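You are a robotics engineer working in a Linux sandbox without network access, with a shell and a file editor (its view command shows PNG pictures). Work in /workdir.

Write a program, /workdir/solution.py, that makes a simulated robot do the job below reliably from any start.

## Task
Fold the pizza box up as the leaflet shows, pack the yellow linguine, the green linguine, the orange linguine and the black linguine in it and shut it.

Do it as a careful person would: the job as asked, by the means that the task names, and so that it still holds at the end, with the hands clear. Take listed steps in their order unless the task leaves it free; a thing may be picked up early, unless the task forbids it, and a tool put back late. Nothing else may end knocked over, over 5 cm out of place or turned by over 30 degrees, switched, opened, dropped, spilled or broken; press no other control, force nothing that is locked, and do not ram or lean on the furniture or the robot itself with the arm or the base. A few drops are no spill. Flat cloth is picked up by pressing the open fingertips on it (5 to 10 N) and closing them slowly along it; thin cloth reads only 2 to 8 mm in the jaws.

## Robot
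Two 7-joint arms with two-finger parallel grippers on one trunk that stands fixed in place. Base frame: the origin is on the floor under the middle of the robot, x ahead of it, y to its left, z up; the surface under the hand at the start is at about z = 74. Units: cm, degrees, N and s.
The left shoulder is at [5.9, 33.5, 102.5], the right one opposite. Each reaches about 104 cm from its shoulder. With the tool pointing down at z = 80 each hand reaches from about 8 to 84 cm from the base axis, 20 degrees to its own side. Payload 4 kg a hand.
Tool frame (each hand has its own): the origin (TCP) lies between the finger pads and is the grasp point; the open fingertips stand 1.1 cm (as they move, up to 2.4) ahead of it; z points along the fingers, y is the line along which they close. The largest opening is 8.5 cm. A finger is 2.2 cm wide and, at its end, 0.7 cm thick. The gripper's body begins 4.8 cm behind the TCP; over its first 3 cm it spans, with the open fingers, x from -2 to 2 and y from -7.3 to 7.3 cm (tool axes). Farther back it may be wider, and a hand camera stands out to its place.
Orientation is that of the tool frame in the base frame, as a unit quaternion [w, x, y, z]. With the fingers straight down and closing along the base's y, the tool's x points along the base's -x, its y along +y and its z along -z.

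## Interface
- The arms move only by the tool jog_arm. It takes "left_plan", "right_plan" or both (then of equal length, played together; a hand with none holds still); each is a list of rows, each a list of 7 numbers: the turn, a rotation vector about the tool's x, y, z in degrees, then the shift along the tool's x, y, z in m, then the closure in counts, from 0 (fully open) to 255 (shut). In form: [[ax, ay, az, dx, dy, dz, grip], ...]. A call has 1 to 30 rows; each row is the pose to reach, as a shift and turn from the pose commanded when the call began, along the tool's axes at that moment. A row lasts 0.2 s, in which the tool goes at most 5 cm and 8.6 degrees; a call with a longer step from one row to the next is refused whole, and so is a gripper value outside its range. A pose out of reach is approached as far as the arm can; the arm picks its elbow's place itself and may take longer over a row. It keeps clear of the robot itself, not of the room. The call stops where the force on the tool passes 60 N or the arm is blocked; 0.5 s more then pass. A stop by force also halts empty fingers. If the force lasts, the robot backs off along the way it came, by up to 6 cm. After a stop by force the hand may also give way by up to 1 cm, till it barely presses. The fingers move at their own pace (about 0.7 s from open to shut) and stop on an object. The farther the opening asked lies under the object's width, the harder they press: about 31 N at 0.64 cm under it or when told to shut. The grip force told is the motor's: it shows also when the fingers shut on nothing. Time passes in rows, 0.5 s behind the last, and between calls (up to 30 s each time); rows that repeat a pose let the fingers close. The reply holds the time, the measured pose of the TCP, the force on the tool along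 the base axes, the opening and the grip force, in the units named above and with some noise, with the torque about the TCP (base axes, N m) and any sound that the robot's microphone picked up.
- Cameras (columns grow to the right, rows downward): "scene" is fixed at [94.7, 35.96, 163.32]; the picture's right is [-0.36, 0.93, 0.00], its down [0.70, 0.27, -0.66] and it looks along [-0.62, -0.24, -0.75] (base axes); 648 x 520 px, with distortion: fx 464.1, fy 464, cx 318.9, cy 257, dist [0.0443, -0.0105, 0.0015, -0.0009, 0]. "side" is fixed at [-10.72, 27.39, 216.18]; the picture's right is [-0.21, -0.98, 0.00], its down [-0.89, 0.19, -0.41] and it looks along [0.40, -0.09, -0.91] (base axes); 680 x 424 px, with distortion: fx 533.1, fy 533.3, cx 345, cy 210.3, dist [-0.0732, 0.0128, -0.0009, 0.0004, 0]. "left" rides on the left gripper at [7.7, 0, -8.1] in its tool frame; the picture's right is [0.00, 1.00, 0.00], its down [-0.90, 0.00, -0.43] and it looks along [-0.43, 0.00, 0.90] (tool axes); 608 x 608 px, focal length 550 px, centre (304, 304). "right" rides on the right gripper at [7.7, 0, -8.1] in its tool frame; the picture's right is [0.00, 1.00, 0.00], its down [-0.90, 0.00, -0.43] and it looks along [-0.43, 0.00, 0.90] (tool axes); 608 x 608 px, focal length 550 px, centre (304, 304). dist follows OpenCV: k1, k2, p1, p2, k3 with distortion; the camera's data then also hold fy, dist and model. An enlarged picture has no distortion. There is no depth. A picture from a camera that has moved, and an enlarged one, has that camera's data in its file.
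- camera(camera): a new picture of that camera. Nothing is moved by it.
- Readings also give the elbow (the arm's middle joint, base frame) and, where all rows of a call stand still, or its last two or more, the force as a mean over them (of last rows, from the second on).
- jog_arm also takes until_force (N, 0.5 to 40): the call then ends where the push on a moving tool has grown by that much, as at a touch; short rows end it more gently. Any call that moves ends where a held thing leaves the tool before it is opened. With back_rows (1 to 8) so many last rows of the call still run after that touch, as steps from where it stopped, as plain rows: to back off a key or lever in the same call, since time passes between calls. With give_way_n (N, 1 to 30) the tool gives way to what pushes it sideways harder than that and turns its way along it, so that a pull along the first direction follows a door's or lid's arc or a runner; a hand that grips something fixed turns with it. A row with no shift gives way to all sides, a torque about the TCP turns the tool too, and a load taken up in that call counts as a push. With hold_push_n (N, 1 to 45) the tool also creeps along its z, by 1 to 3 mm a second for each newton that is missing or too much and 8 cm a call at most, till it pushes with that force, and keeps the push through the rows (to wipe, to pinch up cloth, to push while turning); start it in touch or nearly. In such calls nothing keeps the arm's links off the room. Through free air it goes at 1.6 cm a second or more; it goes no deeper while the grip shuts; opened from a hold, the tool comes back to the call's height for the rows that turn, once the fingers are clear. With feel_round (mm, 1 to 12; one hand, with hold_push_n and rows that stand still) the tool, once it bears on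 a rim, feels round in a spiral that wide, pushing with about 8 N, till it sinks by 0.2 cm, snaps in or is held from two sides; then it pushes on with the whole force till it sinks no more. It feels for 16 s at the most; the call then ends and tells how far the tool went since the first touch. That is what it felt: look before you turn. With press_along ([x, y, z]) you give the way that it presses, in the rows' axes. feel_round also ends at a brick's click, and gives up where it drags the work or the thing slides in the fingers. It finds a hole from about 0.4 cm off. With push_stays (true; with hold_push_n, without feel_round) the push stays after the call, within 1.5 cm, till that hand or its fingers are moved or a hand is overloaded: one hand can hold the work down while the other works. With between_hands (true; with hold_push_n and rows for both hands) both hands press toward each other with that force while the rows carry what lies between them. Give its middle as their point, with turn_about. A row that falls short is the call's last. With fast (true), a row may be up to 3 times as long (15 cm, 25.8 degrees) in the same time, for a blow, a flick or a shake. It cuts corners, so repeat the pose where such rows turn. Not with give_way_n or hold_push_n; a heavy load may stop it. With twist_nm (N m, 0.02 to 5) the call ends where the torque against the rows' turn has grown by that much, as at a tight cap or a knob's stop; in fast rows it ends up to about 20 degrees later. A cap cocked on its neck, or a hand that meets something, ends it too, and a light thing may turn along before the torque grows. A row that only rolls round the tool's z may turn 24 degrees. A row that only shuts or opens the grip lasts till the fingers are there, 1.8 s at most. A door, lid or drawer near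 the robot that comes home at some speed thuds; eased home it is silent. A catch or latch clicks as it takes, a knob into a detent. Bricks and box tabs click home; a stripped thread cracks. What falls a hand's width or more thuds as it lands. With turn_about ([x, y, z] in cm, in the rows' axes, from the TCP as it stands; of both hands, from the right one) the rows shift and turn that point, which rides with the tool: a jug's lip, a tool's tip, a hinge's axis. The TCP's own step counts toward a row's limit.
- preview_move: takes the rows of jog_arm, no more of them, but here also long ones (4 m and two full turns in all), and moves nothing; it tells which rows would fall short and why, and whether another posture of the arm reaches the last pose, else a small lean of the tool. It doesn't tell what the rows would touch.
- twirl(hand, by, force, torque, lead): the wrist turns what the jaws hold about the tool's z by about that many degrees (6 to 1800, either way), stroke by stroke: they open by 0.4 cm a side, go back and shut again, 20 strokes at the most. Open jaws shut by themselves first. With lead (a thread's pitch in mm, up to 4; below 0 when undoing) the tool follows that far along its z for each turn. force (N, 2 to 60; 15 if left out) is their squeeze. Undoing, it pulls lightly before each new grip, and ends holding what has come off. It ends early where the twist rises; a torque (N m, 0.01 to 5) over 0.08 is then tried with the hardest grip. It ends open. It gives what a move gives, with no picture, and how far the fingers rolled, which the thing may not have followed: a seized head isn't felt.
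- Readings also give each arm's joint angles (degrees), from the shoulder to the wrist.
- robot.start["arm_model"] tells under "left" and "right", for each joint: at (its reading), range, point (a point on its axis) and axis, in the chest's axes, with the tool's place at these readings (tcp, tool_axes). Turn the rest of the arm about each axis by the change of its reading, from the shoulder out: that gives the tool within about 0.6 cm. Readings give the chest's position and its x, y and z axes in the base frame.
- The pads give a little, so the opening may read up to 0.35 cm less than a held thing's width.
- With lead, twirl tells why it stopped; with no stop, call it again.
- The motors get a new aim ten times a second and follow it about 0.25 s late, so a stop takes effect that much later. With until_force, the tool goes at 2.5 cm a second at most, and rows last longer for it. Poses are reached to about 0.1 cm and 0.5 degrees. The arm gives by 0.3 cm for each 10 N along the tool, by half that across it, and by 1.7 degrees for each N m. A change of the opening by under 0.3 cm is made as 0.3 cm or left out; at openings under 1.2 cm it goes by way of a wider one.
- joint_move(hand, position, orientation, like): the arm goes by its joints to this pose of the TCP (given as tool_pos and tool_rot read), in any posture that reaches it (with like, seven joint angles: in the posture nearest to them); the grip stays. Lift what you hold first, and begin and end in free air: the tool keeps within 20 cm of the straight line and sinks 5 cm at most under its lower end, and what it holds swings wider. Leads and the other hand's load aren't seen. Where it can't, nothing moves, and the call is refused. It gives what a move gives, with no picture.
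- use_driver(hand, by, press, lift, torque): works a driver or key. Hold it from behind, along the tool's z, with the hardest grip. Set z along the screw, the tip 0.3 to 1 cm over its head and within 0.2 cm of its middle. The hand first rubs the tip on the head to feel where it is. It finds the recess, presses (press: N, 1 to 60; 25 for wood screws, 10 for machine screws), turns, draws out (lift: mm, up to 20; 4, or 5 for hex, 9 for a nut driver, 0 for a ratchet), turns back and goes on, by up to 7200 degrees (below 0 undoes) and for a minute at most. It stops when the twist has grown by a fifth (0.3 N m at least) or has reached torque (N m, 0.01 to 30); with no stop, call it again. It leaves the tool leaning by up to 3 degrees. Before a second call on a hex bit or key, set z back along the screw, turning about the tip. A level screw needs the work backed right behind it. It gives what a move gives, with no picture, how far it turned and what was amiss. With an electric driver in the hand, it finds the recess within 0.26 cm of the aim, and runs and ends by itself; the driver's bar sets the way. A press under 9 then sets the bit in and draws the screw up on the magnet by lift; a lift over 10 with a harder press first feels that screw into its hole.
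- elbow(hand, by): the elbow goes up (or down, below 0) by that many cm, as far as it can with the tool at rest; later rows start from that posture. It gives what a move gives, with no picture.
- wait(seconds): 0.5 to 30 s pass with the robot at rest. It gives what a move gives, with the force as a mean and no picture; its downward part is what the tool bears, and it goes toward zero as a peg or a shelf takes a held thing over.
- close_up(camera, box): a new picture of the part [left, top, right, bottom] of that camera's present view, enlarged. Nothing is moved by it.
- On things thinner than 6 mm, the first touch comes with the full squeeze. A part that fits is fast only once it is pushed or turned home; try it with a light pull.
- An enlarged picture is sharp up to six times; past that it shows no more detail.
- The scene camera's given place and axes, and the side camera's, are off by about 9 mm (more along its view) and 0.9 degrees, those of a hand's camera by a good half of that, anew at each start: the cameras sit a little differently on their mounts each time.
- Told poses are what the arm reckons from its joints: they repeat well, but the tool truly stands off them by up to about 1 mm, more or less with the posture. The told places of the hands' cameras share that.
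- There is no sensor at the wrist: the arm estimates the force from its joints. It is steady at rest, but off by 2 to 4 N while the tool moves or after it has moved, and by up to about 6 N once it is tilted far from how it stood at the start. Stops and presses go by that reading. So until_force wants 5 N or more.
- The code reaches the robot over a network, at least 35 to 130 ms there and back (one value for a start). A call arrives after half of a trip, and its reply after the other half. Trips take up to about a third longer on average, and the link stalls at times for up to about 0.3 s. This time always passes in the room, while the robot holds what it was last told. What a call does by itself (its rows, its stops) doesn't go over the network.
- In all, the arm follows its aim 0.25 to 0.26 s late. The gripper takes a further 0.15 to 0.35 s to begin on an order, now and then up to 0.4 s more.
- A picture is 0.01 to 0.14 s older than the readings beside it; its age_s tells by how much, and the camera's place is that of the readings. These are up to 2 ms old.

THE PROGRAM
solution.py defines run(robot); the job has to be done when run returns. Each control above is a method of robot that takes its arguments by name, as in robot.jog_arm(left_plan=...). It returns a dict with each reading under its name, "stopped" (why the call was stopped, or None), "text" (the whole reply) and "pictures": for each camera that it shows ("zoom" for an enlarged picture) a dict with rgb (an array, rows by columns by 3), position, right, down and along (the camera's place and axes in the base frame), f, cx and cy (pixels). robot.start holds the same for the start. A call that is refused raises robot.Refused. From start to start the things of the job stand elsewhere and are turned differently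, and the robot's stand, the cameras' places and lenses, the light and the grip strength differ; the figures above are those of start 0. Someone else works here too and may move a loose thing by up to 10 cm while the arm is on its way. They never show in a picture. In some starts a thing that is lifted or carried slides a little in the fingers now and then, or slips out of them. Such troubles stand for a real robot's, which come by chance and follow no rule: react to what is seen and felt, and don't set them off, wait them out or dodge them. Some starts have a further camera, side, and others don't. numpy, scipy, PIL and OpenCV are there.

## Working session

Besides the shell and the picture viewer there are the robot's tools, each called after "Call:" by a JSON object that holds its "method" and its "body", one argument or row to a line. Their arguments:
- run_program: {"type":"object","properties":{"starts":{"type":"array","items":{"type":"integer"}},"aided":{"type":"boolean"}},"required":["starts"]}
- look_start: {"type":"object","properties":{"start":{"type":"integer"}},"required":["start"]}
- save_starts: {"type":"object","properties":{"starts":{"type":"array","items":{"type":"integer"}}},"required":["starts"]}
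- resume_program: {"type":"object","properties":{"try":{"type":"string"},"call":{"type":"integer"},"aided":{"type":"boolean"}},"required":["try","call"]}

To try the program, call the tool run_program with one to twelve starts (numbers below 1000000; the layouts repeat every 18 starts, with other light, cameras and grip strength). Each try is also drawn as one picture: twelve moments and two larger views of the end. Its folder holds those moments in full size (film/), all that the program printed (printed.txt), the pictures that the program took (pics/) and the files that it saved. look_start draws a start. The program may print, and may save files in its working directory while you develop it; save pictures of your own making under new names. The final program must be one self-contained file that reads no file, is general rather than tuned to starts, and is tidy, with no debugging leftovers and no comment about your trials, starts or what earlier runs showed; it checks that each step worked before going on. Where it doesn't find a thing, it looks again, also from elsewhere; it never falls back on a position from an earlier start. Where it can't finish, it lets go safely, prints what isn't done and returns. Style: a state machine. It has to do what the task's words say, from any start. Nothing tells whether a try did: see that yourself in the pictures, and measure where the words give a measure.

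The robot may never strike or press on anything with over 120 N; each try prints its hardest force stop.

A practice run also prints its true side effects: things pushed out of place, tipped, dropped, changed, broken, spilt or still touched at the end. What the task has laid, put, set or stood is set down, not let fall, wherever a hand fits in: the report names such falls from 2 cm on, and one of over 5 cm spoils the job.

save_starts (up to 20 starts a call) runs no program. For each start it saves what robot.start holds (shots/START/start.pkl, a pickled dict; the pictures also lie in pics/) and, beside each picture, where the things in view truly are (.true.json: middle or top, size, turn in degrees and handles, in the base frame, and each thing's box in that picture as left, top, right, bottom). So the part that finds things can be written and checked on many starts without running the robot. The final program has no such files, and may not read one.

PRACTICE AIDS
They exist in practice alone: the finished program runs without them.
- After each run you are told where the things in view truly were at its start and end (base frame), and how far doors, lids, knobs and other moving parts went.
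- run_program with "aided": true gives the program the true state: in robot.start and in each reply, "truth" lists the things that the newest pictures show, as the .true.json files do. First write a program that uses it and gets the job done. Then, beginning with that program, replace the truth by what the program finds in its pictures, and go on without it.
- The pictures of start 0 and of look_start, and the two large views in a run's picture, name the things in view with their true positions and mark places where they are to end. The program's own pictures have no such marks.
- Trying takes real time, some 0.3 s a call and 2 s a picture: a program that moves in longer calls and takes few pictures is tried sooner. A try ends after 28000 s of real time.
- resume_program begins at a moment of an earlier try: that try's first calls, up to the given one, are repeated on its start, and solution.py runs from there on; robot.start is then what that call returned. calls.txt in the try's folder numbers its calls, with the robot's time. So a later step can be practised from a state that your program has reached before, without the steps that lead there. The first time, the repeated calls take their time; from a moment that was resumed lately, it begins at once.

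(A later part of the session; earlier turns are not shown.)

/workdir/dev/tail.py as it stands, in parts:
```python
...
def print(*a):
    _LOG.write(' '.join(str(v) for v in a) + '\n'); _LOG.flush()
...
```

Call:
{"method": "run_program", "body": {
  "starts": [58,62,65,66,67,68,69,70,71,74]
}}

```text
start 58: the program ran to its end; ended at 1133 s after 727 calls; force stops 0; side effects: none; picture: runs/065_start58/film.png
truly, at the start (base frame, cm): pizza box middle [37.6, -21.1, 74.1], turned 163.0 degrees; linguine middle [46.2, 17.3, 76.5], turned -133.0 degrees; pizza box inside top [37.5, -21.3, 74.3], turned 163.0 degrees; linguine middle [40.4, 10.9, 76.5], turned -63.0 degrees; linguine middle [52.9, 11.1, 76.5], turned 7.0 degrees; linguine middle [47.1, 4.7, 76.5], turned 77.0 degrees; thumb nut middle [63.5, 25.0, 77.3], turned 90.0 degrees; thumb nut middle [63.5, 31.0, 77.3], turned 90.0 degrees; press piston middle [55.5, 32.5, 75.4], turned 90.0 degrees; pasta nest board middle [46.7, 11.0, 74.5], turned 47.0 degrees; press spindle middle [70.5, 28.0, 78.2], turned 90.0 degrees; pizza box left side middle [47.4, -24.2, 74.1], turned to 0.0 degrees (shut 90.0, open 0.0); pizza box left back ear middle [44.2, -34.4, 74.1], turned to 0.0 degrees (shut 90.0, open 0.0); pizza box left front ear middle [50.7, -13.6, 74.1], turned to -0.0 degrees (shut 90.0, open 0.0); press parts block middle [70.5, 28.0, 75.8], turned -90.0 degrees; pizza box back wall middle [34.4, -31.4, 74.1], turned to -0.0 degrees (shut 90.0, open 0.0)
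truly, at the end (base frame, cm): pizza box middle [40.5, -22.3, 74.1], turned -180.0 degrees; linguine middle [43.7, -25.7, 75.8], turned -91.0 degrees; pizza box inside top [40.5, -22.4, 74.3], turned -180.0 degrees; linguine middle [37.0, -25.9, 75.8], turned -62.0 degrees; linguine middle [43.8, -19.0, 75.8], turned 49.0 degrees; linguine middle [36.9, -19.1, 75.8], turned 79.0 degrees; pizza box lid middle [40.5, -22.8, 78.1], turned to 92.3 degrees (shut 90.0, open 0.0); pizza box wall top middle [40.4, -13.9, 78.5], turned to 86.1 degrees (shut 90.0, open 0.0); pizza box left lid wing middle [48.3, -22.5, 76.5], turned to 87.5 degrees (shut 90.0, open 0.0); pizza box left side middle [48.7, -22.2, 76.3], turned to 89.3 degrees (shut 90.0, open 0.0); pizza box left front ear middle [45.9, -13.9, 76.3], turned to 89.5 degrees (shut 90.0, open 0.0); pizza box inner wall middle [40.4, -14.3, 76.4], turned to 94.4 degrees (shut 90.0, open 0.0); pizza box lid flap middle [40.4, -14.6, 76.1], turned to 86.2 degrees (shut 90.0, open 0.0); pizza box front wall middle [40.4, -13.6, 76.3], turned to 89.4 degrees (shut 90.0, open 0.0); pizza box right front ear middle [35.0, -14.0, 76.3], turned to 89.5 degrees (shut 90.0, open 0.0); pizza box left back ear middle [46.3, -30.6, 76.3], turned to 89.5 degrees (shut 90.0, open 0.0)
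truly, parts that move: pizza box left side turns from 90 (shut) to 0 (open) degrees: 0 at the start, 0 to 135.3 on the way, 89.3 at the end; pizza box left back ear turns from 90 (shut) to 0 (open) degrees: 0 at the start, -1.9 to 140.2 on the way, 89.5 at the end; pizza box left front ear turns from 90 (shut) to 0 (open) degrees: -0 at the start, -1.9 to 139.1 on the way, 89.5 at the end; pizza box back wall turns from 90 (shut) to 0 (open) degrees: -0 at the start, -1.3 to 38.7 on the way, 37.7 at the end; pizza box front wall turns from 90 (shut) to 0 (open) degrees: -0 at the start, -0.2 to 90.7 on the way, 89.4 at the end; pizza box wall top turns from 90 (shut) to 0 (open) degrees: -0 at the start, -0 to 94.5 on the way, 86.1 at the end; pizza box left lid wing turns from 90 (shut) to 0 (open) degrees: 0 at the start, 0 to 146.6 on the way, 87.5 at the end; pizza box lid turns from 90 (shut) to 0 (open) degrees: -0 at the start, -0.4 to 92.3 on the way, 92.3 at the end
front_wall: something is in the way of the left hand
the box is folded up, packed and shut

start 62: the program ran to its end; ended at 977 s after 608 calls; force stops 0; side effects: none; picture: runs/065_start62/film.png
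truly, at the start (base frame, cm): pizza box middle [51.5, -4.1, 74.1], turned -160.0 degrees; linguine middle [44.8, 21.7, 76.5], turned 12.0 degrees; pizza box inside top [51.6, -4.3, 74.3], turned -160.0 degrees; linguine middle [53.2, 23.4, 76.5], turned 82.0 degrees; linguine middle [42.9, 30.7, 76.5], turned 152.0 degrees; linguine middle [51.3, 32.5, 76.5], turned -138.0 degrees; press piston middle [60.5, 42.5, 75.4], turned 90.0 degrees; thumb nut middle [68.5, 41.0, 77.3], turned 90.0 degrees; pizza box right side middle [41.8, -7.6, 74.1], turned to 0.0 degrees (shut 90.0, open 0.0); thumb nut middle [68.5, 35.0, 77.3], turned 90.0 degrees; pizza box right back ear middle [45.5, -17.7, 74.1], turned to 0.0 degrees (shut 90.0, open 0.0); pasta nest board middle [48.1, 27.1, 74.5], turned -168.0 degrees; pizza box back wall middle [55.2, -14.3, 74.1], turned to -0.0 degrees (shut 90.0, open 0.0); pizza box right front ear middle [38.1, 2.8, 74.1], turned to -0.0 degrees (shut 90.0, open 0.0); press spindle middle [75.5, 38.0, 78.2], turned 90.0 degrees; press bridge middle [60.0, 54.5, 74.7], turned -90.0 degrees
truly, at the end (base frame, cm): pizza box middle [46.7, -14.3, 74.1], turned 179.0 degrees; linguine middle [50.0, -17.6, 75.8], turned 1.0 degrees; pizza box inside top [46.7, -14.5, 74.3], turned 179.0 degrees; linguine middle [42.9, -17.7, 75.8], turned 80.0 degrees; linguine middle [50.1, -11.1, 75.8], turned 140.0 degrees; linguine middle [43.3, -11.0, 75.8], turned -140.0 degrees; pizza box lid middle [46.7, -14.8, 78.1], turned to 92.1 degrees (shut 90.0, open 0.0); pizza box wall top middle [46.9, -6.0, 78.5], turned to 86.1 degrees (shut 90.0, open 0.0); pizza box right lid wing middle [38.9, -14.5, 76.5], turned to 87.5 degrees (shut 90.0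, open 0.0); pizza box right side middle [38.5, -14.2, 76.3], turned to 89.3 degrees (shut 90.0, open 0.0); pizza box right front ear middle [41.4, -5.9, 76.3], turned to 89.5 degrees (shut 90.0, open 0.0); pizza box inner wall middle [46.9, -6.3, 76.4], turned to 94.4 degrees (shut 90.0, open 0.0); pizza box lid flap middle [46.9, -6.7, 76.1], turned to 86.3 degrees (shut 90.0, open 0.0); pizza box front wall middle [46.9, -5.7, 76.3], turned to 89.4 degrees (shut 90.0, open 0.0); pizza box left front ear middle [52.4, -6.1, 76.3], turned to 89.5 degrees (shut 90.0, open 0.0); pizza box right back ear middle [40.8, -22.6, 76.3], turned to 89.6 degrees (shut 90.0, open 0.0)
truly, parts that move: pizza box right side turns from 90 (shut) to 0 (open) degrees: 0 at the start, 0 to 135.5 on the way, 89.3 at the end; pizza box right back ear turns from 90 (shut) to 0 (open) degrees: 0 at the start, -2.3 to 135.9 on the way, 89.6 at the end; pizza box back wall turns from 90 (shut) to 0 (open) degrees: -0 at the start, -1.5 to 38.4 on the way, 37.8 at the end; pizza box right front ear turns from 90 (shut) to 0 (open) degrees: -0 at the start, -2.3 to 139.4 on the way, 89.5 at the end; pizza box right lid wing turns from 90 (shut) to 0 (open) degrees: 0 at the start, 0 to 141.9 on the way, 87.5 at the end; pizza box lid turns from 90 (shut) to 0 (open) degrees: 0 at the start, -0.9 to 92.1 on the way, 92.1 at the end; pizza box inner wall turns from 90 (shut) to 0 (open) degrees: 0 at the start, 0 to 154.8 on the way, 94.4 at the end; pizza box wall top turns from 90 (shut) to 0 (open) degrees: -0 at the start, -0 to 94.5 on the way, 86.1 at the end
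the box is folded up, packed and shut

start 65: the program ran to its end; ended at 998 s after 628 calls; force stops 0; side effects: none; picture: runs/065_start65/film.png
truly, at the start (base frame, cm): pizza box middle [46.4, -16.9, 74.1], turned 178.0 degrees; linguine middle [31.9, 12.0, 76.5], turned -23.0 degrees; pizza box inside top [46.4, -17.1, 74.3], turned 178.0 degrees; linguine middle [39.8, 8.6, 76.5], turned 47.0 degrees; linguine middle [35.6, 20.4, 76.5], turned 117.0 degrees; linguine middle [43.5, 17.0, 76.5], turned -173.0 degrees; thumb nut middle [63.5, 30.0, 77.3], turned 90.0 degrees; thumb nut middle [63.5, 36.0, 77.3], turned 90.0 degrees; press piston middle [55.5, 37.5, 75.4], turned 90.0 degrees; press spindle middle [70.5, 33.0, 78.2], turned 90.0 degrees; pizza box back wall middle [46.0, -27.8, 74.1], turned to -0.0 degrees (shut 90.0, open 0.0); pizza box left side middle [56.7, -17.3, 74.1], turned to 0.0 degrees (shut 90.0, open 0.0); press parts block middle [70.5, 33.0, 75.8], turned -90.0 degrees; pizza box left back ear middle [56.3, -28.0, 74.1], turned to 0.0 degrees (shut 90.0, open 0.0); pasta nest board middle [37.7, 14.5, 74.5], turned 157.0 degrees; press bridge middle [55.0, 49.5, 74.7], turned -90.0 degrees
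truly, at the end (base frame, cm): pizza box middle [42.8, -22.4, 74.1], turned 179.0 degrees; linguine middle [45.9, -25.8, 75.8], turned -15.0 degrees; pizza box inside top [42.8, -22.6, 74.3], turned 179.0 degrees; linguine middle [39.5, -25.8, 75.8], turned 61.0 degrees; linguine middle [46.1, -19.0, 75.8], turned 115.0 degrees; linguine middle [39.5, -19.1, 75.8], turned -173.0 degrees; pizza box lid middle [42.8, -22.9, 78.2], turned to 92.3 degrees (shut 90.0, open 0.0); pizza box wall top middle [42.9, -14.0, 78.5], turned to 88.6 degrees (shut 90.0, open 0.0); pizza box right lid wing middle [35.0, -22.6, 76.5], turned to 87.5 degrees (shut 90.0, open 0.0); pizza box right side middle [34.6, -22.3, 76.3], turned to 89.3 degrees (shut 90.0, open 0.0); pizza box right front ear middle [37.4, -14.0, 76.3], turned to 89.5 degrees (shut 90.0, open 0.0); pizza box inner wall middle [42.9, -14.4, 76.3], turned to 90.4 degrees (shut 90.0, open 0.0); pizza box lid flap middle [42.9, -14.8, 76.2], turned to 87.9 degrees (shut 90.0, open 0.0); pizza box front wall middle [42.9, -13.7, 76.3], turned to 89.3 degrees (shut 90.0, open 0.0); pizza box left front ear middle [48.3, -14.1, 76.3], turned to 89.5 degrees (shut 90.0, open 0.0); pizza box right back ear middle [37.0, -30.7, 76.3], turned to 89.5 degrees (shut 90.0, open 0.0)
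truly, parts that move: pizza box back wall turns from 90 (shut) to 0 (open) degrees: -0 at the start, -1.1 to 40.3 on the way, 39.3 at the end; pizza box left side turns from 90 (shut) to 0 (open) degrees: 0 at the start, 0 to 135.2 on the way, 89.3 at the end; pizza box left back ear turns from 90 (shut) to 0 (open) degrees: 0 at the start, -1.8 to 141.5 on the way, 89.5 at the end; pizza box right back ear turns from 90 (shut) to 0 (open) degrees: 0 at the start, -2.6 to 139 on the way, 89.5 at the end; pizza box right side turns from 90 (shut) to 0 (open) degrees: 0 at the start, 0 to 135.7 on the way, 89.3 at the end; pizza box lid turns from 90 (shut) to 0 (open) degrees: 0 at the start, -0.7 to 92.3 on the way, 92.3 at the end; pizza box right lid wing turns from 90 (shut) to 0 (open) degrees: 0 at the start, 0 to 143.3 on the way, 87.5 at the end; pizza box left lid wing turns from 90 (shut) to 0 (open) degrees: 0 at the start, 0 to 146.4 on the way, 87.5 at the end
the box is folded up, packed and shut

start 66: the program ran to its end; ended at 1003 s after 626 calls; force stops 0; side effects: none; picture: runs/065_start66/film.png
truly, at the start (base frame, cm): pizza box middle [41.1, -21.6, 74.1], turned 173.0 degrees; linguine middle [51.0, 19.4, 76.5], turned -104.0 degrees; pizza box inside top [41.0, -21.8, 74.3], turned 173.0 degrees; linguine middle [48.9, 11.1, 76.5], turned -34.0 degrees; linguine middle [59.9, 17.1, 76.5], turned 36.0 degrees; linguine middle [57.8, 8.8, 76.5], turned 106.0 degrees; pizza box left side middle [51.3, -22.8, 74.1], turned to 0.0 degrees (shut 90.0, open 0.0); pizza box left front ear middle [52.6, -11.9, 74.1], turned to -0.0 degrees (shut 90.0, open 0.0); press piston middle [60.5, 32.5, 75.4], turned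 90.0 degrees; thumb nut middle [68.5, 25.0, 77.3], turned 90.0 degrees; thumb nut middle [68.5, 31.0, 77.3], turned 90.0 degrees; pizza box front wall middle [42.3, -10.8, 74.1], turned to -0.0 degrees (shut 90.0, open 0.0); pizza box wall top middle [42.6, -8.4, 74.1], turned to -0.0 degrees (shut 90.0, open 0.0); pasta nest board middle [54.4, 14.1, 74.5], turned 76.0 degrees; pizza box inner wall middle [42.9, -5.9, 74.1], turned to 0.0 degrees (shut 90.0, open 0.0); pizza box left back ear middle [50.0, -33.5, 74.1], turned to 0.0 degrees (shut 90.0, open 0.0)
truly, at the end (base frame, cm): pizza box middle [46.4, -20.2, 74.1], turned 179.0 degrees; linguine middle [49.5, -23.7, 75.8], turned -90.0 degrees; pizza box inside top [46.4, -20.4, 74.3], turned 179.0 degrees; linguine middle [42.8, -23.7, 75.8], turned -31.0 degrees; linguine middle [49.7, -17.1, 75.8], turned 51.0 degrees; linguine middle [43.0, -17.0, 75.8], turned 105.0 degrees; pizza box lid middle [46.4, -20.8, 78.1], turned to 93.4 degrees (shut 90.0, open 0.0); pizza box wall top middle [46.5, -11.9, 78.5], turned to 86.1 degrees (shut 90.0, open 0.0); pizza box left lid wing middle [54.1, -20.7, 76.5], turned to 87.5 degrees (shut 90.0, open 0.0); pizza box left side middle [54.5, -20.3, 76.3], turned to 89.5 degrees (shut 90.0, open 0.0); pizza box left front ear middle [51.9, -11.9, 76.3], turned to 89.5 degrees (shut 90.0, open 0.0); pizza box inner wall middle [46.5, -12.2, 76.4], turned to 94.2 degrees (shut 90.0, open 0.0); pizza box lid flap middle [46.5, -12.6, 76.1], turned to 85.1 degrees (shut 90.0, open 0.0); pizza box front wall middle [46.5, -11.5, 76.3], turned to 89.4 degrees (shut 90.0, open 0.0); pizza box right front ear middle [41.0, -11.8, 76.3], turned to 89.5 degrees (shut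 90.0, open 0.0); pizza box left back ear middle [52.0, -28.6, 76.3], turned to 89.5 degrees (shut 90.0, open 0.0)
truly, parts that move: pizza box left side turns from 90 (shut) to 0 (open) degrees: 0 at the start, 0 to 135 on the way, 89.5 at the end; pizza box left front ear turns from 90 (shut) to 0 (open) degrees: -0 at the start, -1.5 to 138.7 on the way, 89.5 at the end; pizza box front wall turns from 90 (shut) to 0 (open) degrees: -0 at the start, -0.2 to 92.5 on the way, 89.4 at the end; pizza box wall top turns from 90 (shut) to 0 (open) degrees: -0 at the start, -1.2 to 94.1 on the way, 86.1 at the end; pizza box inner wall turns from 90 (shut) to 0 (open) degrees: 0 at the start, 0 to 154.8 on the way, 94.2 at the end; pizza box left back ear turns from 90 (shut) to 0 (open) degrees: 0 at the start, -1.4 to 137.4 on the way, 89.5 at the end; pizza box back wall turns from 90 (shut) to 0 (open) degrees: -0 at the start, -1.4 to 40 on the way, 39.4 at the end; pizza box right side turns from 90 (shut) to 0 (open) degrees: 0 at the start, 0 to 135.8 on the way, 89.5 at the end
the box is folded up, packed and shut

start 67: the program ran to its end; ended at 1021 s after 650 calls; force stops 0; side effects: none; picture: runs/065_start67/film.png
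truly, at the start (base frame, cm): pizza box middle [34.5, -23.0, 74.1], turned 180.0 degrees; linguine middle [27.5, 19.0, 76.5], turned -77.0 degrees; pizza box inside top [34.5, -23.2, 74.3], turned 180.0 degrees; linguine middle [29.5, 10.7, 76.5], turned -7.0 degrees; linguine middle [36.5, 21.2, 76.5], turned 63.0 degrees; linguine middle [38.5, 12.8, 76.5], turned 133.0 degrees; thumb nut middle [58.5, 31.0, 77.3], turned 90.0 degrees; thumb nut middle [58.5, 25.0, 77.3], turned 90.0 degrees; press spindle middle [65.5, 28.0, 78.2], turned 90.0 degrees; press piston middle [50.5, 32.5, 75.4], turned 90.0 degrees; pizza box left front ear middle [44.9, -12.0, 74.1], turned to -0.0 degrees (shut 90.0, open 0.0); pizza box left side middle [44.9, -23.1, 74.1], turned to 0.0 degrees (shut 90.0, open 0.0); press parts block middle [65.5, 28.0, 75.8], turned -90.0 degrees; press bridge middle [50.0, 44.5, 74.7], turned -90.0 degrees; press handle middle [72.5, 28.0, 78.1], turned -90.0 degrees; pizza box leaflet middle [69.1, -33.3, 87.3], turned -85.0 degrees
truly, at the end (base frame, cm): pizza box middle [38.3, -21.1, 74.1], turned 179.0 degrees; linguine middle [41.5, -24.7, 75.8], turned -78.0 degrees; pizza box inside top [38.3, -21.3, 74.3], turned 179.0 degrees; linguine middle [35.0, -24.7, 75.8], turned -13.0 degrees; linguine middle [41.6, -18.1, 75.8], turned 62.0 degrees; linguine middle [35.2, -17.9, 75.8], turned 132.0 degrees; pizza box lid middle [38.3, -21.7, 78.1], turned to 92.7 degrees (shut 90.0, open 0.0); pizza box wall top middle [38.4, -12.8, 78.5], turned to 84.4 degrees (shut 90.0, open 0.0); pizza box left lid wing middle [46.1, -21.5, 76.5], turned to 87.5 degrees (shut 90.0, open 0.0); pizza box left side middle [46.5, -21.2, 76.3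], turned to 89.4 degrees (shut 90.0, open 0.0); pizza box left front ear middle [43.9, -12.9, 76.3], turned to 89.5 degrees (shut 90.0, open 0.0); pizza box inner wall middle [38.4, -13.1, 76.4], turned to 96.1 degrees (shut 90.0, open 0.0); pizza box lid flap middle [38.4, -13.5, 76.1], turned to 85.7 degrees (shut 90.0, open 0.0); pizza box front wall middle [38.4, -12.4, 76.3], turned to 89.4 degrees (shut 90.0, open 0.0); pizza box right front ear middle [33.0, -12.7, 76.3], turned to 89.5 degrees (shut 90.0, open 0.0); pizza box left back ear middle [43.9, -29.5, 76.3], turned to 89.5 degrees (shut 90.0, open 0.0)
truly, parts that move: pizza box left front ear turns from 90 (shut) to 0 (open) degrees: -0 at the start, -1.3 to 140.4 on the way, 89.5 at the end; pizza box left side turns from 90 (shut) to 0 (open) degrees: 0 at the start, 0 to 134.9 on the way, 89.4 at the end; pizza box left back ear turns from 90 (shut) to 0 (open) degrees: 0 at the start, -1.3 to 139.7 on the way, 89.5 at the end; pizza box back wall turns from 90 (shut) to 0 (open) degrees: -0 at the start, -1.3 to 39.8 on the way, 39.2 at the end; pizza box left lid wing turns from 90 (shut) to 0 (open) degrees: 0 at the start, 0 to 145.6 on the way, 87.5 at the end; pizza box lid turns from 90 (shut) to 0 (open) degrees: 0 at the start, -0.4 to 92.7 on the way, 92.7 at the end; pizza box lid flap turns from 90 (shut) to 0 (open) degrees: 0 at the start, 0 to 135.9 on the way, 85.7 at the end; pizza box inner wall turns from 90 (shut) to 0 (open) degrees: 0 at the start, 0 to 154.9 on the way, 96.1 at the end
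the box is folded up, packed and shut

start 68: the program ran to its end; ended at 1010 s after 630 calls; force stops 0; side effects: none; picture: runs/065_start68/film.png
truly, at the start (base frame, cm): pizza box middle [40.3, -22.3, 74.1], turned -164.0 degrees; linguine middle [45.4, 13.0, 76.5], turned 106.0 degrees; pizza box inside top [40.4, -22.5, 74.3], turned -164.0 degrees; linguine middle [43.0, 21.3, 76.5], turned 176.0 degrees; linguine middle [36.5, 10.5, 76.5], turned -114.0 degrees; linguine middle [34.2, 18.8, 76.5], turned -44.0 degrees; pizza box left side middle [50.2, -19.4, 74.1], turned to 0.0 degrees (shut 90.0, open 0.0); pizza box left back ear middle [53.3, -29.7, 74.1], turned to 0.0 degrees (shut 90.0, open 0.0); pizza box back wall middle [43.4, -32.7, 74.1], turned to -0.0 degrees (shut 90.0, open 0.0); pizza box leaflet middle [72.1, -27.4, 87.3], turned -71.0 degrees; pizza box left front ear middle [47.1, -8.8, 74.1], turned to -0.0 degrees (shut 90.0, open 0.0); pizza box front wall middle [37.3, -11.9, 74.1], turned to -0.0 degrees (shut 90.0, open 0.0); thumb nut middle [58.5, 30.0, 77.3], turned 90.0 degrees; pizza box wall top middle [36.6, -9.5, 74.1], turned to -0.0 degrees (shut 90.0, open 0.0); pizza box left lid wing middle [55.4, -40.2, 74.1], turned to 0.0 degrees (shut 90.0, open 0.0); pizza box right side middle [30.5, -25.2, 74.1], turned to 0.0 degrees (shut 90.0, open 0.0)
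truly, at the end (base frame, cm): pizza box middle [38.5, -20.6, 74.1], turned 179.0 degrees; linguine middle [41.5, -24.2, 75.8], turned 100.0 degrees; pizza box inside top [38.5, -20.7, 74.3], turned 179.0 degrees; linguine middle [34.9, -23.9, 75.8], turned 169.0 degrees; linguine middle [42.0, -17.5, 75.8], turned -116.0 degrees; linguine middle [35.0, -17.4, 75.8], turned -46.0 degrees; pizza box lid middle [38.5, -21.1, 78.1], turned to 92.5 degrees (shut 90.0, open 0.0); pizza box wall top middle [38.6, -12.2, 78.5], turned to 85.9 degrees (shut 90.0, open 0.0); pizza box left lid wing middle [46.2, -21.0, 76.5], turned to 87.5 degrees (shut 90.0, open 0.0); pizza box left side middle [46.6, -20.7, 76.3], turned to 89.3 degrees (shut 90.0, open 0.0); pizza box left front ear middle [44.1, -12.4, 76.3], turned to 89.5 degrees (shut 90.0, open 0.0); pizza box inner wall middle [38.6, -12.6, 76.4], turned to 94.7 degrees (shut 90.0, open 0.0); pizza box lid flap middle [38.6, -12.9, 76.1], turned to 85.8 degrees (shut 90.0, open 0.0); pizza box front wall middle [38.7, -11.9, 76.3], turned to 89.4 degrees (shut 90.0, open 0.0); pizza box right front ear middle [33.2, -12.1, 76.3], turned to 89.5 degrees (shut 90.0, open 0.0); pizza box left back ear middle [44.0, -29.0, 76.3], turned to 89.5 degrees (shut 90.0, open 0.0)
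truly, parts that move: pizza box left side turns from 90 (shut) to 0 (open) degrees: 0 at the start, 0 to 134.8 on the way, 89.3 at the end; pizza box left back ear turns from 90 (shut) to 0 (open) degrees: 0 at the start, -1.1 to 140.3 on the way, 89.5 at the end; pizza box back wall turns from 90 (shut) to 0 (open) degrees: -0 at the start, -1.2 to 39.2 on the way, 38.6 at the end; pizza box left front ear turns from 90 (shut) to 0 (open) degrees: -0 at the start, -1.1 to 138.5 on the way, 89.5 at the end; pizza box front wall turns from 90 (shut) to 0 (open) degrees: -0 at the start, -0.3 to 91.4 on the way, 89.4 at the end; pizza box wall top turns from 90 (shut) to 0 (open) degrees: -0 at the start, -0 to 94.1 on the way, 85.9 at the end; pizza box left lid wing turns from 90 (shut) to 0 (open) degrees: 0 at the start, 0 to 145.6 on the way, 87.5 at the end; pizza box right side turns from 90 (shut) to 0 (open) degrees: 0 at the start, 0 to 137.2 on the way, 89.3 at the end
the box is folded up, packed and shut

start 69: the program ran to its end; ended at 774 s after 497 calls; force stops 0; side effects: pizza box is still touched; pizza box roll is still touched; picture: runs/065_start69/film.png
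truly, at the start (base frame, cm): pizza box middle [44.6, -15.7, 74.1], turned -179.0 degrees; linguine middle [49.5, 26.0, 76.5], turned -114.0 degrees; pizza box inside top [44.6, -15.9, 74.3], turned -179.0 degrees; linguine middle [46.0, 18.2, 76.5], turned -44.0 degrees; linguine middle [57.9, 22.2, 76.5], turned 26.0 degrees; linguine middle [54.3, 14.4, 76.5], turned 96.0 degrees; pizza box front wall middle [44.3, -4.9, 74.1], turned to -0.0 degrees (shut 90.0, open 0.0); thumb nut middle [68.5, 35.0, 77.3], turned 90.0 degrees; press piston middle [60.5, 42.5, 75.4], turned 90.0 degrees; pizza box wall top middle [44.2, -2.4, 74.1], turned to -0.0 degrees (shut 90.0, open 0.0); thumb nut middle [68.5, 41.0, 77.3], turned 90.0 degrees; pizza box inner wall middle [44.2, 0.0, 74.1], turned to 0.0 degrees (shut 90.0, open 0.0); pizza box left front ear middle [54.6, -4.5, 74.1], turned to -0.0 degrees (shut 90.0, open 0.0); pizza box left side middle [54.9, -15.5, 74.1], turned to 0.0 degrees (shut 90.0, open 0.0); pizza box right front ear middle [34.0, -5.0, 74.1], turned to -0.0 degrees (shut 90.0, open 0.0); pizza box right side middle [34.2, -16.0, 74.1], turned to 0.0 degrees (shut 90.0, open 0.0)
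truly, at the end (base frame, cm): pizza box middle [46.1, -25.8, 74.1], turned -175.0 degrees; linguine middle [49.5, 26.0, 76.5], turned -114.0 degrees; pizza box inside top [46.1, -25.9, 74.3], turned -175.0 degrees; linguine middle [46.0, 18.2, 76.5], turned -44.0 degrees; linguine middle [57.9, 22.2, 76.5], turned 26.0 degrees; linguine middle [54.3, 14.4, 76.5], turned 96.0 degrees; pizza box inner wall middle [45.4, -17.8, 76.3], turned to 89.0 degrees (shut 90.0, open 0.0); pizza box front wall middle [45.3, -17.1, 76.3], turned to 89.2 degrees (shut 90.0, open 0.0); pizza box wall top middle [45.3, -17.4, 78.5], turned to 90.1 degrees (shut 90.0, open 0.0); pizza box left front ear middle [50.8, -17.0, 76.3], turned to 89.5 degrees (shut 90.0, open 0.0); pizza box right front ear middle [39.9, -17.9, 76.3], turned to 89.5 degrees (shut 90.0, open 0.0); pizza box left side middle [54.2, -25.1, 76.3], turned to 89.1 degrees (shut 90.0, open 0.0); pizza box right side middle [37.9, -26.5, 76.3], turned to 89.1 degrees (shut 90.0, open 0.0); pizza box lid flap middle [48.4, -52.6, 84.5], turned to 79.2 degrees (shut 90.0, open 0.0); pizza box left back ear middle [52.6, -33.9, 76.3], turned to 81.4 degrees (shut 90.0, open 0.0); pizza box right back ear middle [41.1, -34.9, 76.3], turned to 81.9 degrees (shut 90.0, open 0.0)
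truly, parts that move: pizza box front wall turns from 90 (shut) to 0 (open) degrees: -0 at the start, -0.2 to 91.9 on the way, 89.2 at the end; pizza box wall top turns from 90 (shut) to 0 (open) degrees: -0 at the start, -0.9 to 94.2 on the way, 90.1 at the end; pizza box inner wall turns from 90 (shut) to 0 (open) degrees: 0 at the start, 0 to 154.9 on the way, 89 at the end; pizza box left front ear turns from 90 (shut) to 0 (open) degrees: -0 at the start, -1.2 to 143.4 on the way, 89.5 at the end; pizza box left side turns from 90 (shut) to 0 (open) degrees: 0 at the start, 0 to 134.8 on the way, 89.1 at the end; pizza box right front ear turns from 90 (shut) to 0 (open) degrees: -0 at the start, -3.7 to 140.9 on the way, 89.5 at the end; pizza box right side turns from 90 (shut) to 0 (open) degrees: 0 at the start, 0 to 136.2 on the way, 89.1 at the end; pizza box back wall turns from 90 (shut) to 0 (open) degrees: -0 at the start, -1.3 to 25.1 on the way, 25.1 at the end
back_wall: a pose was out of reach
recover: a pose was out of reach
recover: a pose was out of reach
recover: a pose was out of reach
recover: a pose was out of reach
recover: a pose was out of reach
recover: a pose was out of reach
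recover: a pose was out of reach
recover: a pose was out of reach
recover: a pose was out of reach
recover: a pose was out of reach
recover: a pose was out of reach
recover: a pose was out of reach
recover: a pose was out of reach
recover: a pose was out of reach
recover: a pose was out of reach
giving up: starting over after a mishap failed 15 times
the hands may not be clear: a pose was out of reach
the box is not folded up; the yellow linguine is not packed; the green linguine is not packed; the orange linguine is not packed; the black linguine is not packed; the box is not shut

start 70: the program ran to its end; ended at 977 s after 613 calls; force stops 0; side effects: none; picture: runs/065_start70/film.png
truly, at the start (base frame, cm): pizza box middle [57.2, -24.3, 74.1], turned 156.0 degrees; linguine middle [47.5, 12.2, 76.5], turned -86.0 degrees; pizza box inside top [57.1, -24.5, 74.3], turned 156.0 degrees; linguine middle [48.2, 3.6, 76.5], turned -16.0 degrees; linguine middle [56.7, 12.9, 76.5], turned 54.0 degrees; linguine middle [57.4, 4.4, 76.5], turned 124.0 degrees; pasta nest board middle [52.4, 8.3, 74.5], turned 94.0 degrees; pizza box right side middle [47.7, -20.2, 74.1], turned to 0.0 degrees (shut 90.0, open 0.0); thumb nut middle [68.5, 30.0, 77.3], turned 90.0 degrees; pizza box right back ear middle [43.4, -30.0, 74.1], turned to 0.0 degrees (shut 90.0, open 0.0); pizza box back wall middle [52.8, -34.2, 74.1], turned to -0.0 degrees (shut 90.0, open 0.0); pizza box right front ear middle [52.2, -10.1, 74.1], turned to -0.0 degrees (shut 90.0, open 0.0); pizza box front wall middle [61.5, -14.4, 74.1], turned to -0.0 degrees (shut 90.0, open 0.0); press piston middle [60.5, 37.5, 75.4], turned 90.0 degrees; thumb nut middle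 [68.5, 36.0, 77.3], turned 90.0 degrees; pizza box wall top middle [62.5, -12.1, 74.1], turned to -0.0 degrees (shut 90.0, open 0.0)
truly, at the end (base frame, cm): pizza box middle [46.4, -26.2, 74.1], turned -180.0 degrees; linguine middle [49.9, -29.8, 75.8], turned -87.0 degrees; pizza box inside top [46.4, -26.4, 74.3], turned -180.0 degrees; linguine middle [43.2, -29.7, 75.8], turned -20.0 degrees; linguine middle [49.5, -23.0, 75.8], turned 58.0 degrees; linguine middle [43.0, -23.0, 75.8], turned 124.0 degrees; pizza box lid middle [46.4, -26.7, 78.1], turned to 92.3 degrees (shut 90.0, open 0.0); pizza box wall top middle [46.4, -17.8, 78.4], turned to 91.6 degrees (shut 90.0, open 0.0); pizza box left lid wing middle [54.2, -26.4, 76.5], turned to 87.5 degrees (shut 90.0, open 0.0); pizza box left side middle [54.6, -26.1, 76.3], turned to 89.4 degrees (shut 90.0, open 0.0); pizza box left front ear middle [51.8, -17.8, 76.3], turned to 89.5 degrees (shut 90.0, open 0.0); pizza box inner wall middle [46.4, -18.2, 76.3], turned to 87.4 degrees (shut 90.0, open 0.0); pizza box lid flap middle [46.4, -18.6, 76.1], turned to 87.9 degrees (shut 90.0, open 0.0); pizza box front wall middle [46.4, -17.5, 76.3], turned to 89.3 degrees (shut 90.0, open 0.0); pizza box right front ear middle [40.9, -17.9, 76.3], turned to 89.5 degrees (shut 90.0, open 0.0); pizza box left back ear middle [52.2, -34.5, 76.3], turned to 89.5 degrees (shut 90.0, open 0.0)
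truly, parts that move: pizza box right side turns from 90 (shut) to 0 (open) degrees: 0 at the start, 0 to 135.3 on the way, 89.4 at the end; pizza box right back ear turns from 90 (shut) to 0 (open) degrees: 0 at the start, -2 to 144 on the way, 89.5 at the end; pizza box back wall turns from 90 (shut) to 0 (open) degrees: -0 at the start, -1.3 to 40.3 on the way, 39.5 at the end; pizza box right front ear turns from 90 (shut) to 0 (open) degrees: -0 at the start, -2.1 to 140.7 on the way, 89.5 at the end; pizza box front wall turns from 90 (shut) to 0 (open) degrees: -0 at the start, -0.2 to 92.3 on the way, 89.3 at the end; pizza box wall top turns from 90 (shut) to 0 (open) degrees: -0 at the start, -0 to 94.5 on the way, 91.6 at the end; pizza box right lid wing turns from 90 (shut) to 0 (open) degrees: 0 at the start, 0 to 143.8 on the way, 87.5 at the end; pizza box lid turns from 90 (shut) to 0 (open) degrees: 0 at the start, -0.6 to 92.3 on the way, 92.3 at the end
the box is folded up, packed and shut

start 71: the program ran to its end; ended at 1197 s after 754 calls; force stops 0; side effects: none; picture: runs/065_start71/film.png
truly, at the start (base frame, cm): pizza box middle [39.8, -17.9, 74.1], turned 170.0 degrees; linguine middle [28.1, 17.8, 76.5], turned -114.0 degrees; pizza box inside top [39.8, -18.1, 74.3], turned 170.0 degrees; linguine middle [24.6, 9.9, 76.5], turned -44.0 degrees; linguine middle [36.5, 14.0, 76.5], turned 26.0 degrees; linguine middle [33.0, 6.2, 76.5], turned 96.0 degrees; pizza box leaflet middle [65.7, -29.6, 87.3], turned -98.0 degrees; pizza box left side middle [50.0, -19.7, 74.1], turned to 0.0 degrees (shut 90.0, open 0.0); pizza box left back ear middle [48.1, -30.3, 74.1], turned to 0.0 degrees (shut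 90.0, open 0.0); thumb nut middle [58.5, 25.0, 77.3], turned 90.0 degrees; thumb nut middle [58.5, 31.0, 77.3], turned 90.0 degrees; pizza box back wall middle [37.9, -28.6, 74.1], turned to -0.0 degrees (shut 90.0, open 0.0); press spindle middle [65.5, 28.0, 78.2], turned 90.0 degrees; press piston middle [50.5, 32.5, 75.4], turned 90.0 degrees; pizza box left front ear middle [51.8, -8.8, 74.1], turned to -0.0 degrees (shut 90.0, open 0.0); pizza box left lid wing middle [45.3, -40.6, 74.1], turned to 0.0 degrees (shut 90.0, open 0.0)
truly, at the end (base frame, cm): pizza box middle [38.0, -23.2, 74.1], turned 179.0 degrees; linguine middle [41.2, -26.7, 75.8], turned 175.0 degrees; pizza box inside top [38.0, -23.4, 74.3], turned 179.0 degrees; linguine middle [34.7, -26.6, 75.8], turned -45.0 degrees; linguine middle [41.4, -20.0, 75.8], turned 51.0 degrees; linguine middle [34.9, -19.9, 75.8], turned 95.0 degrees; pizza box lid middle [38.0, -23.7, 78.1], turned to 92.3 degrees (shut 90.0, open 0.0); pizza box wall top middle [38.2, -14.8, 78.4], turned to 90.7 degrees (shut 90.0, open 0.0); pizza box left lid wing middle [45.8, -23.6, 76.5], turned to 87.5 degrees (shut 90.0, open 0.0); pizza box left side middle [46.2, -23.4, 76.3], turned to 89.3 degrees (shut 90.0, open 0.0); pizza box left front ear middle [43.7, -15.0, 76.3], turned to 89.5 degrees (shut 90.0, open 0.0); pizza box inner wall middle [38.2, -15.2, 76.3], turned to 88.4 degrees (shut 90.0, open 0.0); pizza box lid flap middle [38.2, -15.6, 76.1], turned to 87.9 degrees (shut 90.0, open 0.0); pizza box front wall middle [38.2, -14.5, 76.3], turned to 89.3 degrees (shut 90.0, open 0.0); pizza box right front ear middle [32.7, -14.7, 76.3], turned to 89.5 degrees (shut 90.0, open 0.0); pizza box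 left back ear middle [43.6, -31.6, 76.3], turned to 89.5 degrees (shut 90.0, open 0.0)
truly, parts that move: pizza box left side turns from 90 (shut) to 0 (open) degrees: 0 at the start, 0 to 135.3 on the way, 89.3 at the end; pizza box left back ear turns from 90 (shut) to 0 (open) degrees: 0 at the start, -2 to 139.9 on the way, 89.5 at the end; pizza box back wall turns from 90 (shut) to 0 (open) degrees: -0 at the start, -12.9 to 40.6 on the way, 39.8 at the end; pizza box left front ear turns from 90 (shut) to 0 (open) degrees: -0 at the start, -2 to 141.4 on the way, 89.5 at the end; pizza box left lid wing turns from 90 (shut) to 0 (open) degrees: 0 at the start, 0 to 146.5 on the way, 87.5 at the end; pizza box lid turns from 90 (shut) to 0 (open) degrees: 0 at the start, -0.4 to 92.3 on the way, 92.3 at the end; pizza box lid flap turns from 90 (shut) to 0 (open) degrees: 0 at the start, 0 to 138.5 on the way, 87.9 at the end; pizza box inner wall turns from 90 (shut) to 0 (open) degrees: 0 at the start, 0 to 154.8 on the way, 88.4 at the end
the box is folded up, packed and shut

start 74: the program ran to its end; ended at 839 s after 749 calls; force stops 0; side effects: none; picture: runs/065_start74/film.png
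truly, at the start (base frame, cm): pizza box middle [47.7, -26.6, 74.1], turned 152.0 degrees; linguine middle [45.0, 14.1, 76.5], turned -132.0 degrees; pizza box inside top [47.6, -26.8, 74.3], turned 152.0 degrees; linguine middle [39.3, 7.7, 76.5], turned -62.0 degrees; linguine middle [51.9, 8.0, 76.5], turned 8.0 degrees; linguine middle [46.2, 1.6, 76.5], turned 78.0 degrees; pizza box left side middle [56.8, -31.4, 74.1], turned to 0.0 degrees (shut 90.0, open 0.0); pizza box left front ear middle [61.9, -21.6, 74.1], turned to -0.0 degrees (shut 90.0, open 0.0); pizza box left back ear middle [51.8, -40.9, 74.1], turned to 0.0 degrees (shut 90.0, open 0.0); pizza box front wall middle [52.7, -17.0, 74.1], turned to -0.0 degrees (shut 90.0, open 0.0); pizza box back wall middle [42.6, -36.2, 74.1], turned to -0.0 degrees (shut 90.0, open 0.0); pizza box wall top middle [53.9, -14.8, 74.1], turned to -0.0 degrees (shut 90.0, open 0.0); pasta nest board middle [45.6, 7.8, 74.5], turned 48.0 degrees; pizza box inner wall middle [55.0, -12.6, 74.1], turned to 0.0 degrees (shut 90.0, open 0.0); pizza box right side middle [38.5, -21.8, 74.1], turned to 0.0 degrees (shut 90.0, open 0.0); thumb nut middle [68.5, 20.0, 77.3], turned 90.0 degrees
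truly, at the end (base frame, cm): pizza box middle [47.7, -26.6, 74.1], turned 152.0 degrees; linguine middle [45.0, 14.1, 76.5], turned -132.0 degrees; pizza box inside top [47.6, -26.8, 74.3], turned 152.0 degrees; linguine middle [39.3, 7.7, 76.5], turned -62.0 degrees; linguine middle [51.9, 8.0, 76.5], turned 8.0 degrees; linguine middle [46.2, 1.6, 76.5], turned 78.0 degrees; pizza box inner wall middle [55.0, -12.6, 74.1], turned to 0.0 degrees (shut 90.0, open 0.0); pizza box wall top middle [53.9, -14.8, 74.1], turned to -0.0 degrees (shut 90.0, open 0.0); pizza box lid middle [37.8, -45.3, 74.1], turned to 0.0 degrees (shut 90.0, open 0.0); pizza box front wall middle [52.7, -17.0, 74.1], turned to -0.0 degrees (shut 90.0, open 0.0); pizza box back wall middle [42.6, -36.2, 74.1], turned to -0.0 degrees (shut 90.0, open 0.0); pizza box left lid wing middle [46.0, -49.9, 74.1], turned to 0.0 degrees (shut 90.0, open 0.0); pizza box right lid wing middle [29.4, -41.2, 74.1], turned to 0.0 degrees (shut 90.0, open 0.0); pizza box left back ear middle [51.8, -40.9, 74.1], turned to 0.0 degrees (shut 90.0, open 0.0); pizza box left front ear middle [61.9, -21.6, 74.1], turned to -0.0 degrees (shut 90.0, open 0.0); pizza box right front ear middle [43.7, -12.0, 74.1], turned to -0.0 degrees (shut 90.0, open 0.0)
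truly, parts that move: pizza box left side turns from 90 (shut) to 0 (open) degrees: 0 at the start, 0 to 0 on the way, 0 at the end; pizza box left front ear turns from 90 (shut) to 0 (open) degrees: -0 at the start, -0 to -0 on the way, -0 at the end; pizza box left back ear turns from 90 (shut) to 0 (open) degrees: 0 at the start, 0 to 0 on the way, 0 at the end; pizza box front wall turns from 90 (shut) to 0 (open) degrees: -0 at the start, -0 to -0 on the way, -0 at the end; pizza box back wall turns from 90 (shut) to 0 (open) degrees: -0 at the start, -0 to -0 on the way, -0 at the end; pizza box wall top turns from 90 (shut) to 0 (open) degrees: -0 at the start, -0 to -0 on the way, -0 at the end; pizza box inner wall turns from 90 (shut) to 0 (open) degrees: 0 at the start, 0 to 0 on the way, 0 at the end; pizza box right side turns from 90 (shut) to 0 (open) degrees: 0 at the start, 0 to 0 on the way, 0 at the end
calibrate: the views of the right hand do not agree
calibrate: the views of the right hand do not agree
calibrate: the views of the right hand do not agree
calibrate: the views of the right hand do not agree
calibrate: the views of the right hand do not agree
calibrate: the views of the right hand do not agree
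calibrate: the views of the right hand do not agree
calibrate: the views of the right hand do not agree
calibrate: the views of the right hand do not agree
calibrate: the views of the right hand do not agree
calibrate: the views of the right hand do not agree
calibrate: the views of the right hand do not agree
calibrate: the views of the right hand do not agree
calibrate: the views of the right hand do not agree
calibrate: the views of the right hand do not agree
calibrate: the views of the right hand do not agree
giving up: starting over after a mishap failed 15 times
the box is not folded up; the yellow linguine is not packed; the green linguine is not packed; the orange linguine is not packed; the black linguine is not packed; the box is not shut
```

```bash
cd /workdir; awk 'NR>=468 && NR<=484' runs/065_start69/calls.txt | tr '\n' ';'; ls runs/065_start69/film; ls runs/065_start74/pics | grep png | head -30 | tr '\n' ' '; python3 - <<'EOF'
from PIL import Image
import glob
f=sorted(glob.glob('/workdir/runs/065_start69/film/*.png'))[-2:]
p=sorted(glob.glob('/workdir/runs/065_start74/pics/0[0-9][0-9]_right.png'))[3:7]
m=Image.new('RGB',(1280,720))
for i,x in enumerate(f): m.paste(Image.open(x),(640*i,0))
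for i,x in enumerate(p): m.paste(Image.open(x).resize((320,320)),(320*i,400))
m.save('/workdir/m.jpg',quality=88); print(p)
EOF
```

```text
468 730.1 s preview_move;469 731.2 s jog_arm;470 731.3 s camera;471 732.0 s preview_move;472 734.2 s jog_arm;473 738.4 s jog_arm;474 740.3 s jog_arm;475 744.5 s jog_arm;476 749.0 s wait;477 751.7 s jog_arm;478 753.2 s jog_arm;479 754.8 s jog_arm;480 758.9 s jog_arm;481 762.1 s jog_arm;482 762.9 s jog_arm;483 763.6 s jog_arm;484 764.4 s jog_arm;00_0s.png
01_39s.png
02_62s.png
03_100s.png
04_131s.png
05_188s.png
06_234s.png
07_330s.png
08_414s.png
09_575s.png
10_677s.png
11_774s.png
000_left.png 000_right.png 000_scene.png 000_side.png 004_left.png 009_right.png 013_right.png 017_left.png 025_left.png 028_left.png 032_left.png 035_left.png 042_right.png 045_right.png 049_right.png 052_right.png 060_left.png 064_right.png 067_right.png 070_left.png 078_left.png 081_left.png 086_left.png 089_left.png 096_right.png 099_right.png 103_right.png 106_right.png 114_left.png 117_right.png ['/workdir/runs/065_start74/pics/042_right.png', '/workdir/runs/065_start74/pics/045_right.png', '/workdir/runs/065_start74/pics/049_right.png', '/workdir/runs/065_start74/pics/052_right.png']
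```

View /workdir/m.jpg

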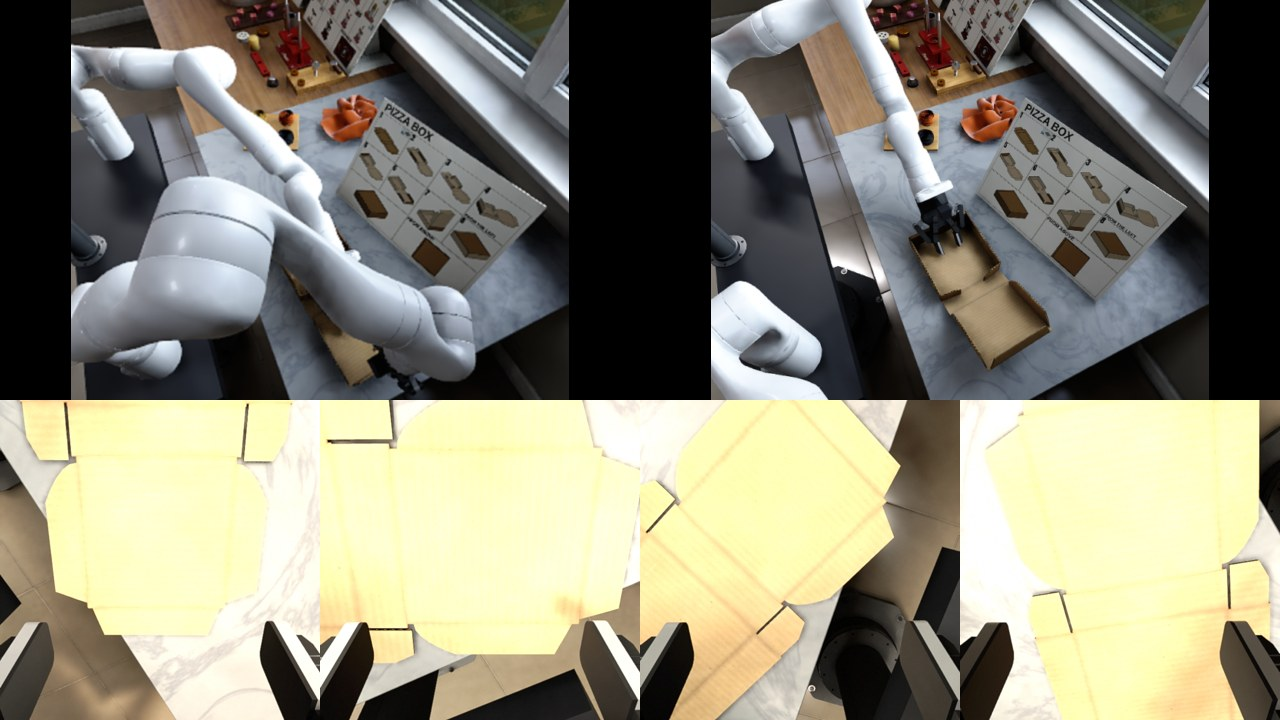

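```bash
cd /workdir && cat dev/lib.py | head -40; cat runs/065_start74/pics/042_right.json | cut -c1-500; sed -n 1,40p dev/t_looks.py
```

```text
import pickle, sys, glob, time
for f in sorted(glob.glob('/workdir/src/[1-3]*.py')): exec(open(f).read())
def draw(view, box, window=4, scale=1):
    im = cv2.resize(view.rgb.astype(np.uint8)[:, :, ::-1], None, fx=scale, fy=scale, interpolation=cv2.INTER_CUBIC).copy()
    rim = Rim(box, view); off = rim.measure(window)
    for p, n, o, s in zip(rim.pixel, rim.normal, off, rim.skyline):
        col = (0, 0, 255) if not np.isfinite(o) else (0, 255, 0) if abs(o) < 1.8 else (0, 255, 255)
        cv2.circle(im, tuple(np.round(((p + 0.5) * scale - 0.5) * 16).astype(int)), 20, col, -1, cv2.LINE_AA, 4)
    return im
def tile(ims, cols, w=None, name='/workdir/m.jpg'):
    if w: ims = [cv2.resize(i, (w, int(i.shape[0] * w / i.shape[1])), interpolation=cv2.INTER_AREA) for i in ims]
    ims = ims + [ims[0] * 0] * (-len(ims) % cols)
    cv2.imwrite(name, np.vstack([np.hstack(ims[i:i + cols]) for i in range(0, len(ims), cols)]))
{"position": [41.24, -38.99, 104.03], "right": [0.89, -0.456, 0.0014], "down": [-0.4339, -0.8461, 0.3096], "along": [-0.14, -0.2761, -0.9508], "f": 550.0, "cx": 304.0, "cy": 304.0, "age_s": 0.113}
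exec(open('/workdir/dev/lib.py').read())
def load(run):
    D = pickle.load(open(f'/workdir/runs/{run}/looks.pkl', 'rb'))
    for d in D: d['pic']['rgb'] = cv2.imdecode(d['pic']['rgb'], 1)
    return D
def mk(d): return View(d['pic'], d['hand'], d['mount'], d['w'])
if __name__ == '__main__':
    D = load(sys.argv[1]); idx = eval(sys.argv[2]) if len(sys.argv) > 2 else range(len(D)); ims = []
    for i in idx:
        d = D[i]; im = draw(mk(d), Box(*d['true'])) if len(sys.argv) > 4 else np.ascontiguousarray(d['pic']['rgb'][:, :, ::-1])
        cv2.putText(im, f"{i} {d['tag']} {d['hand'][0]}", (5, 25), 0, 0.9, (0, 255, 255), 2); ims.append(im)
    tile(ims, 4, int(sys.argv[3]) if len(sys.argv) > 3 else 390)
```

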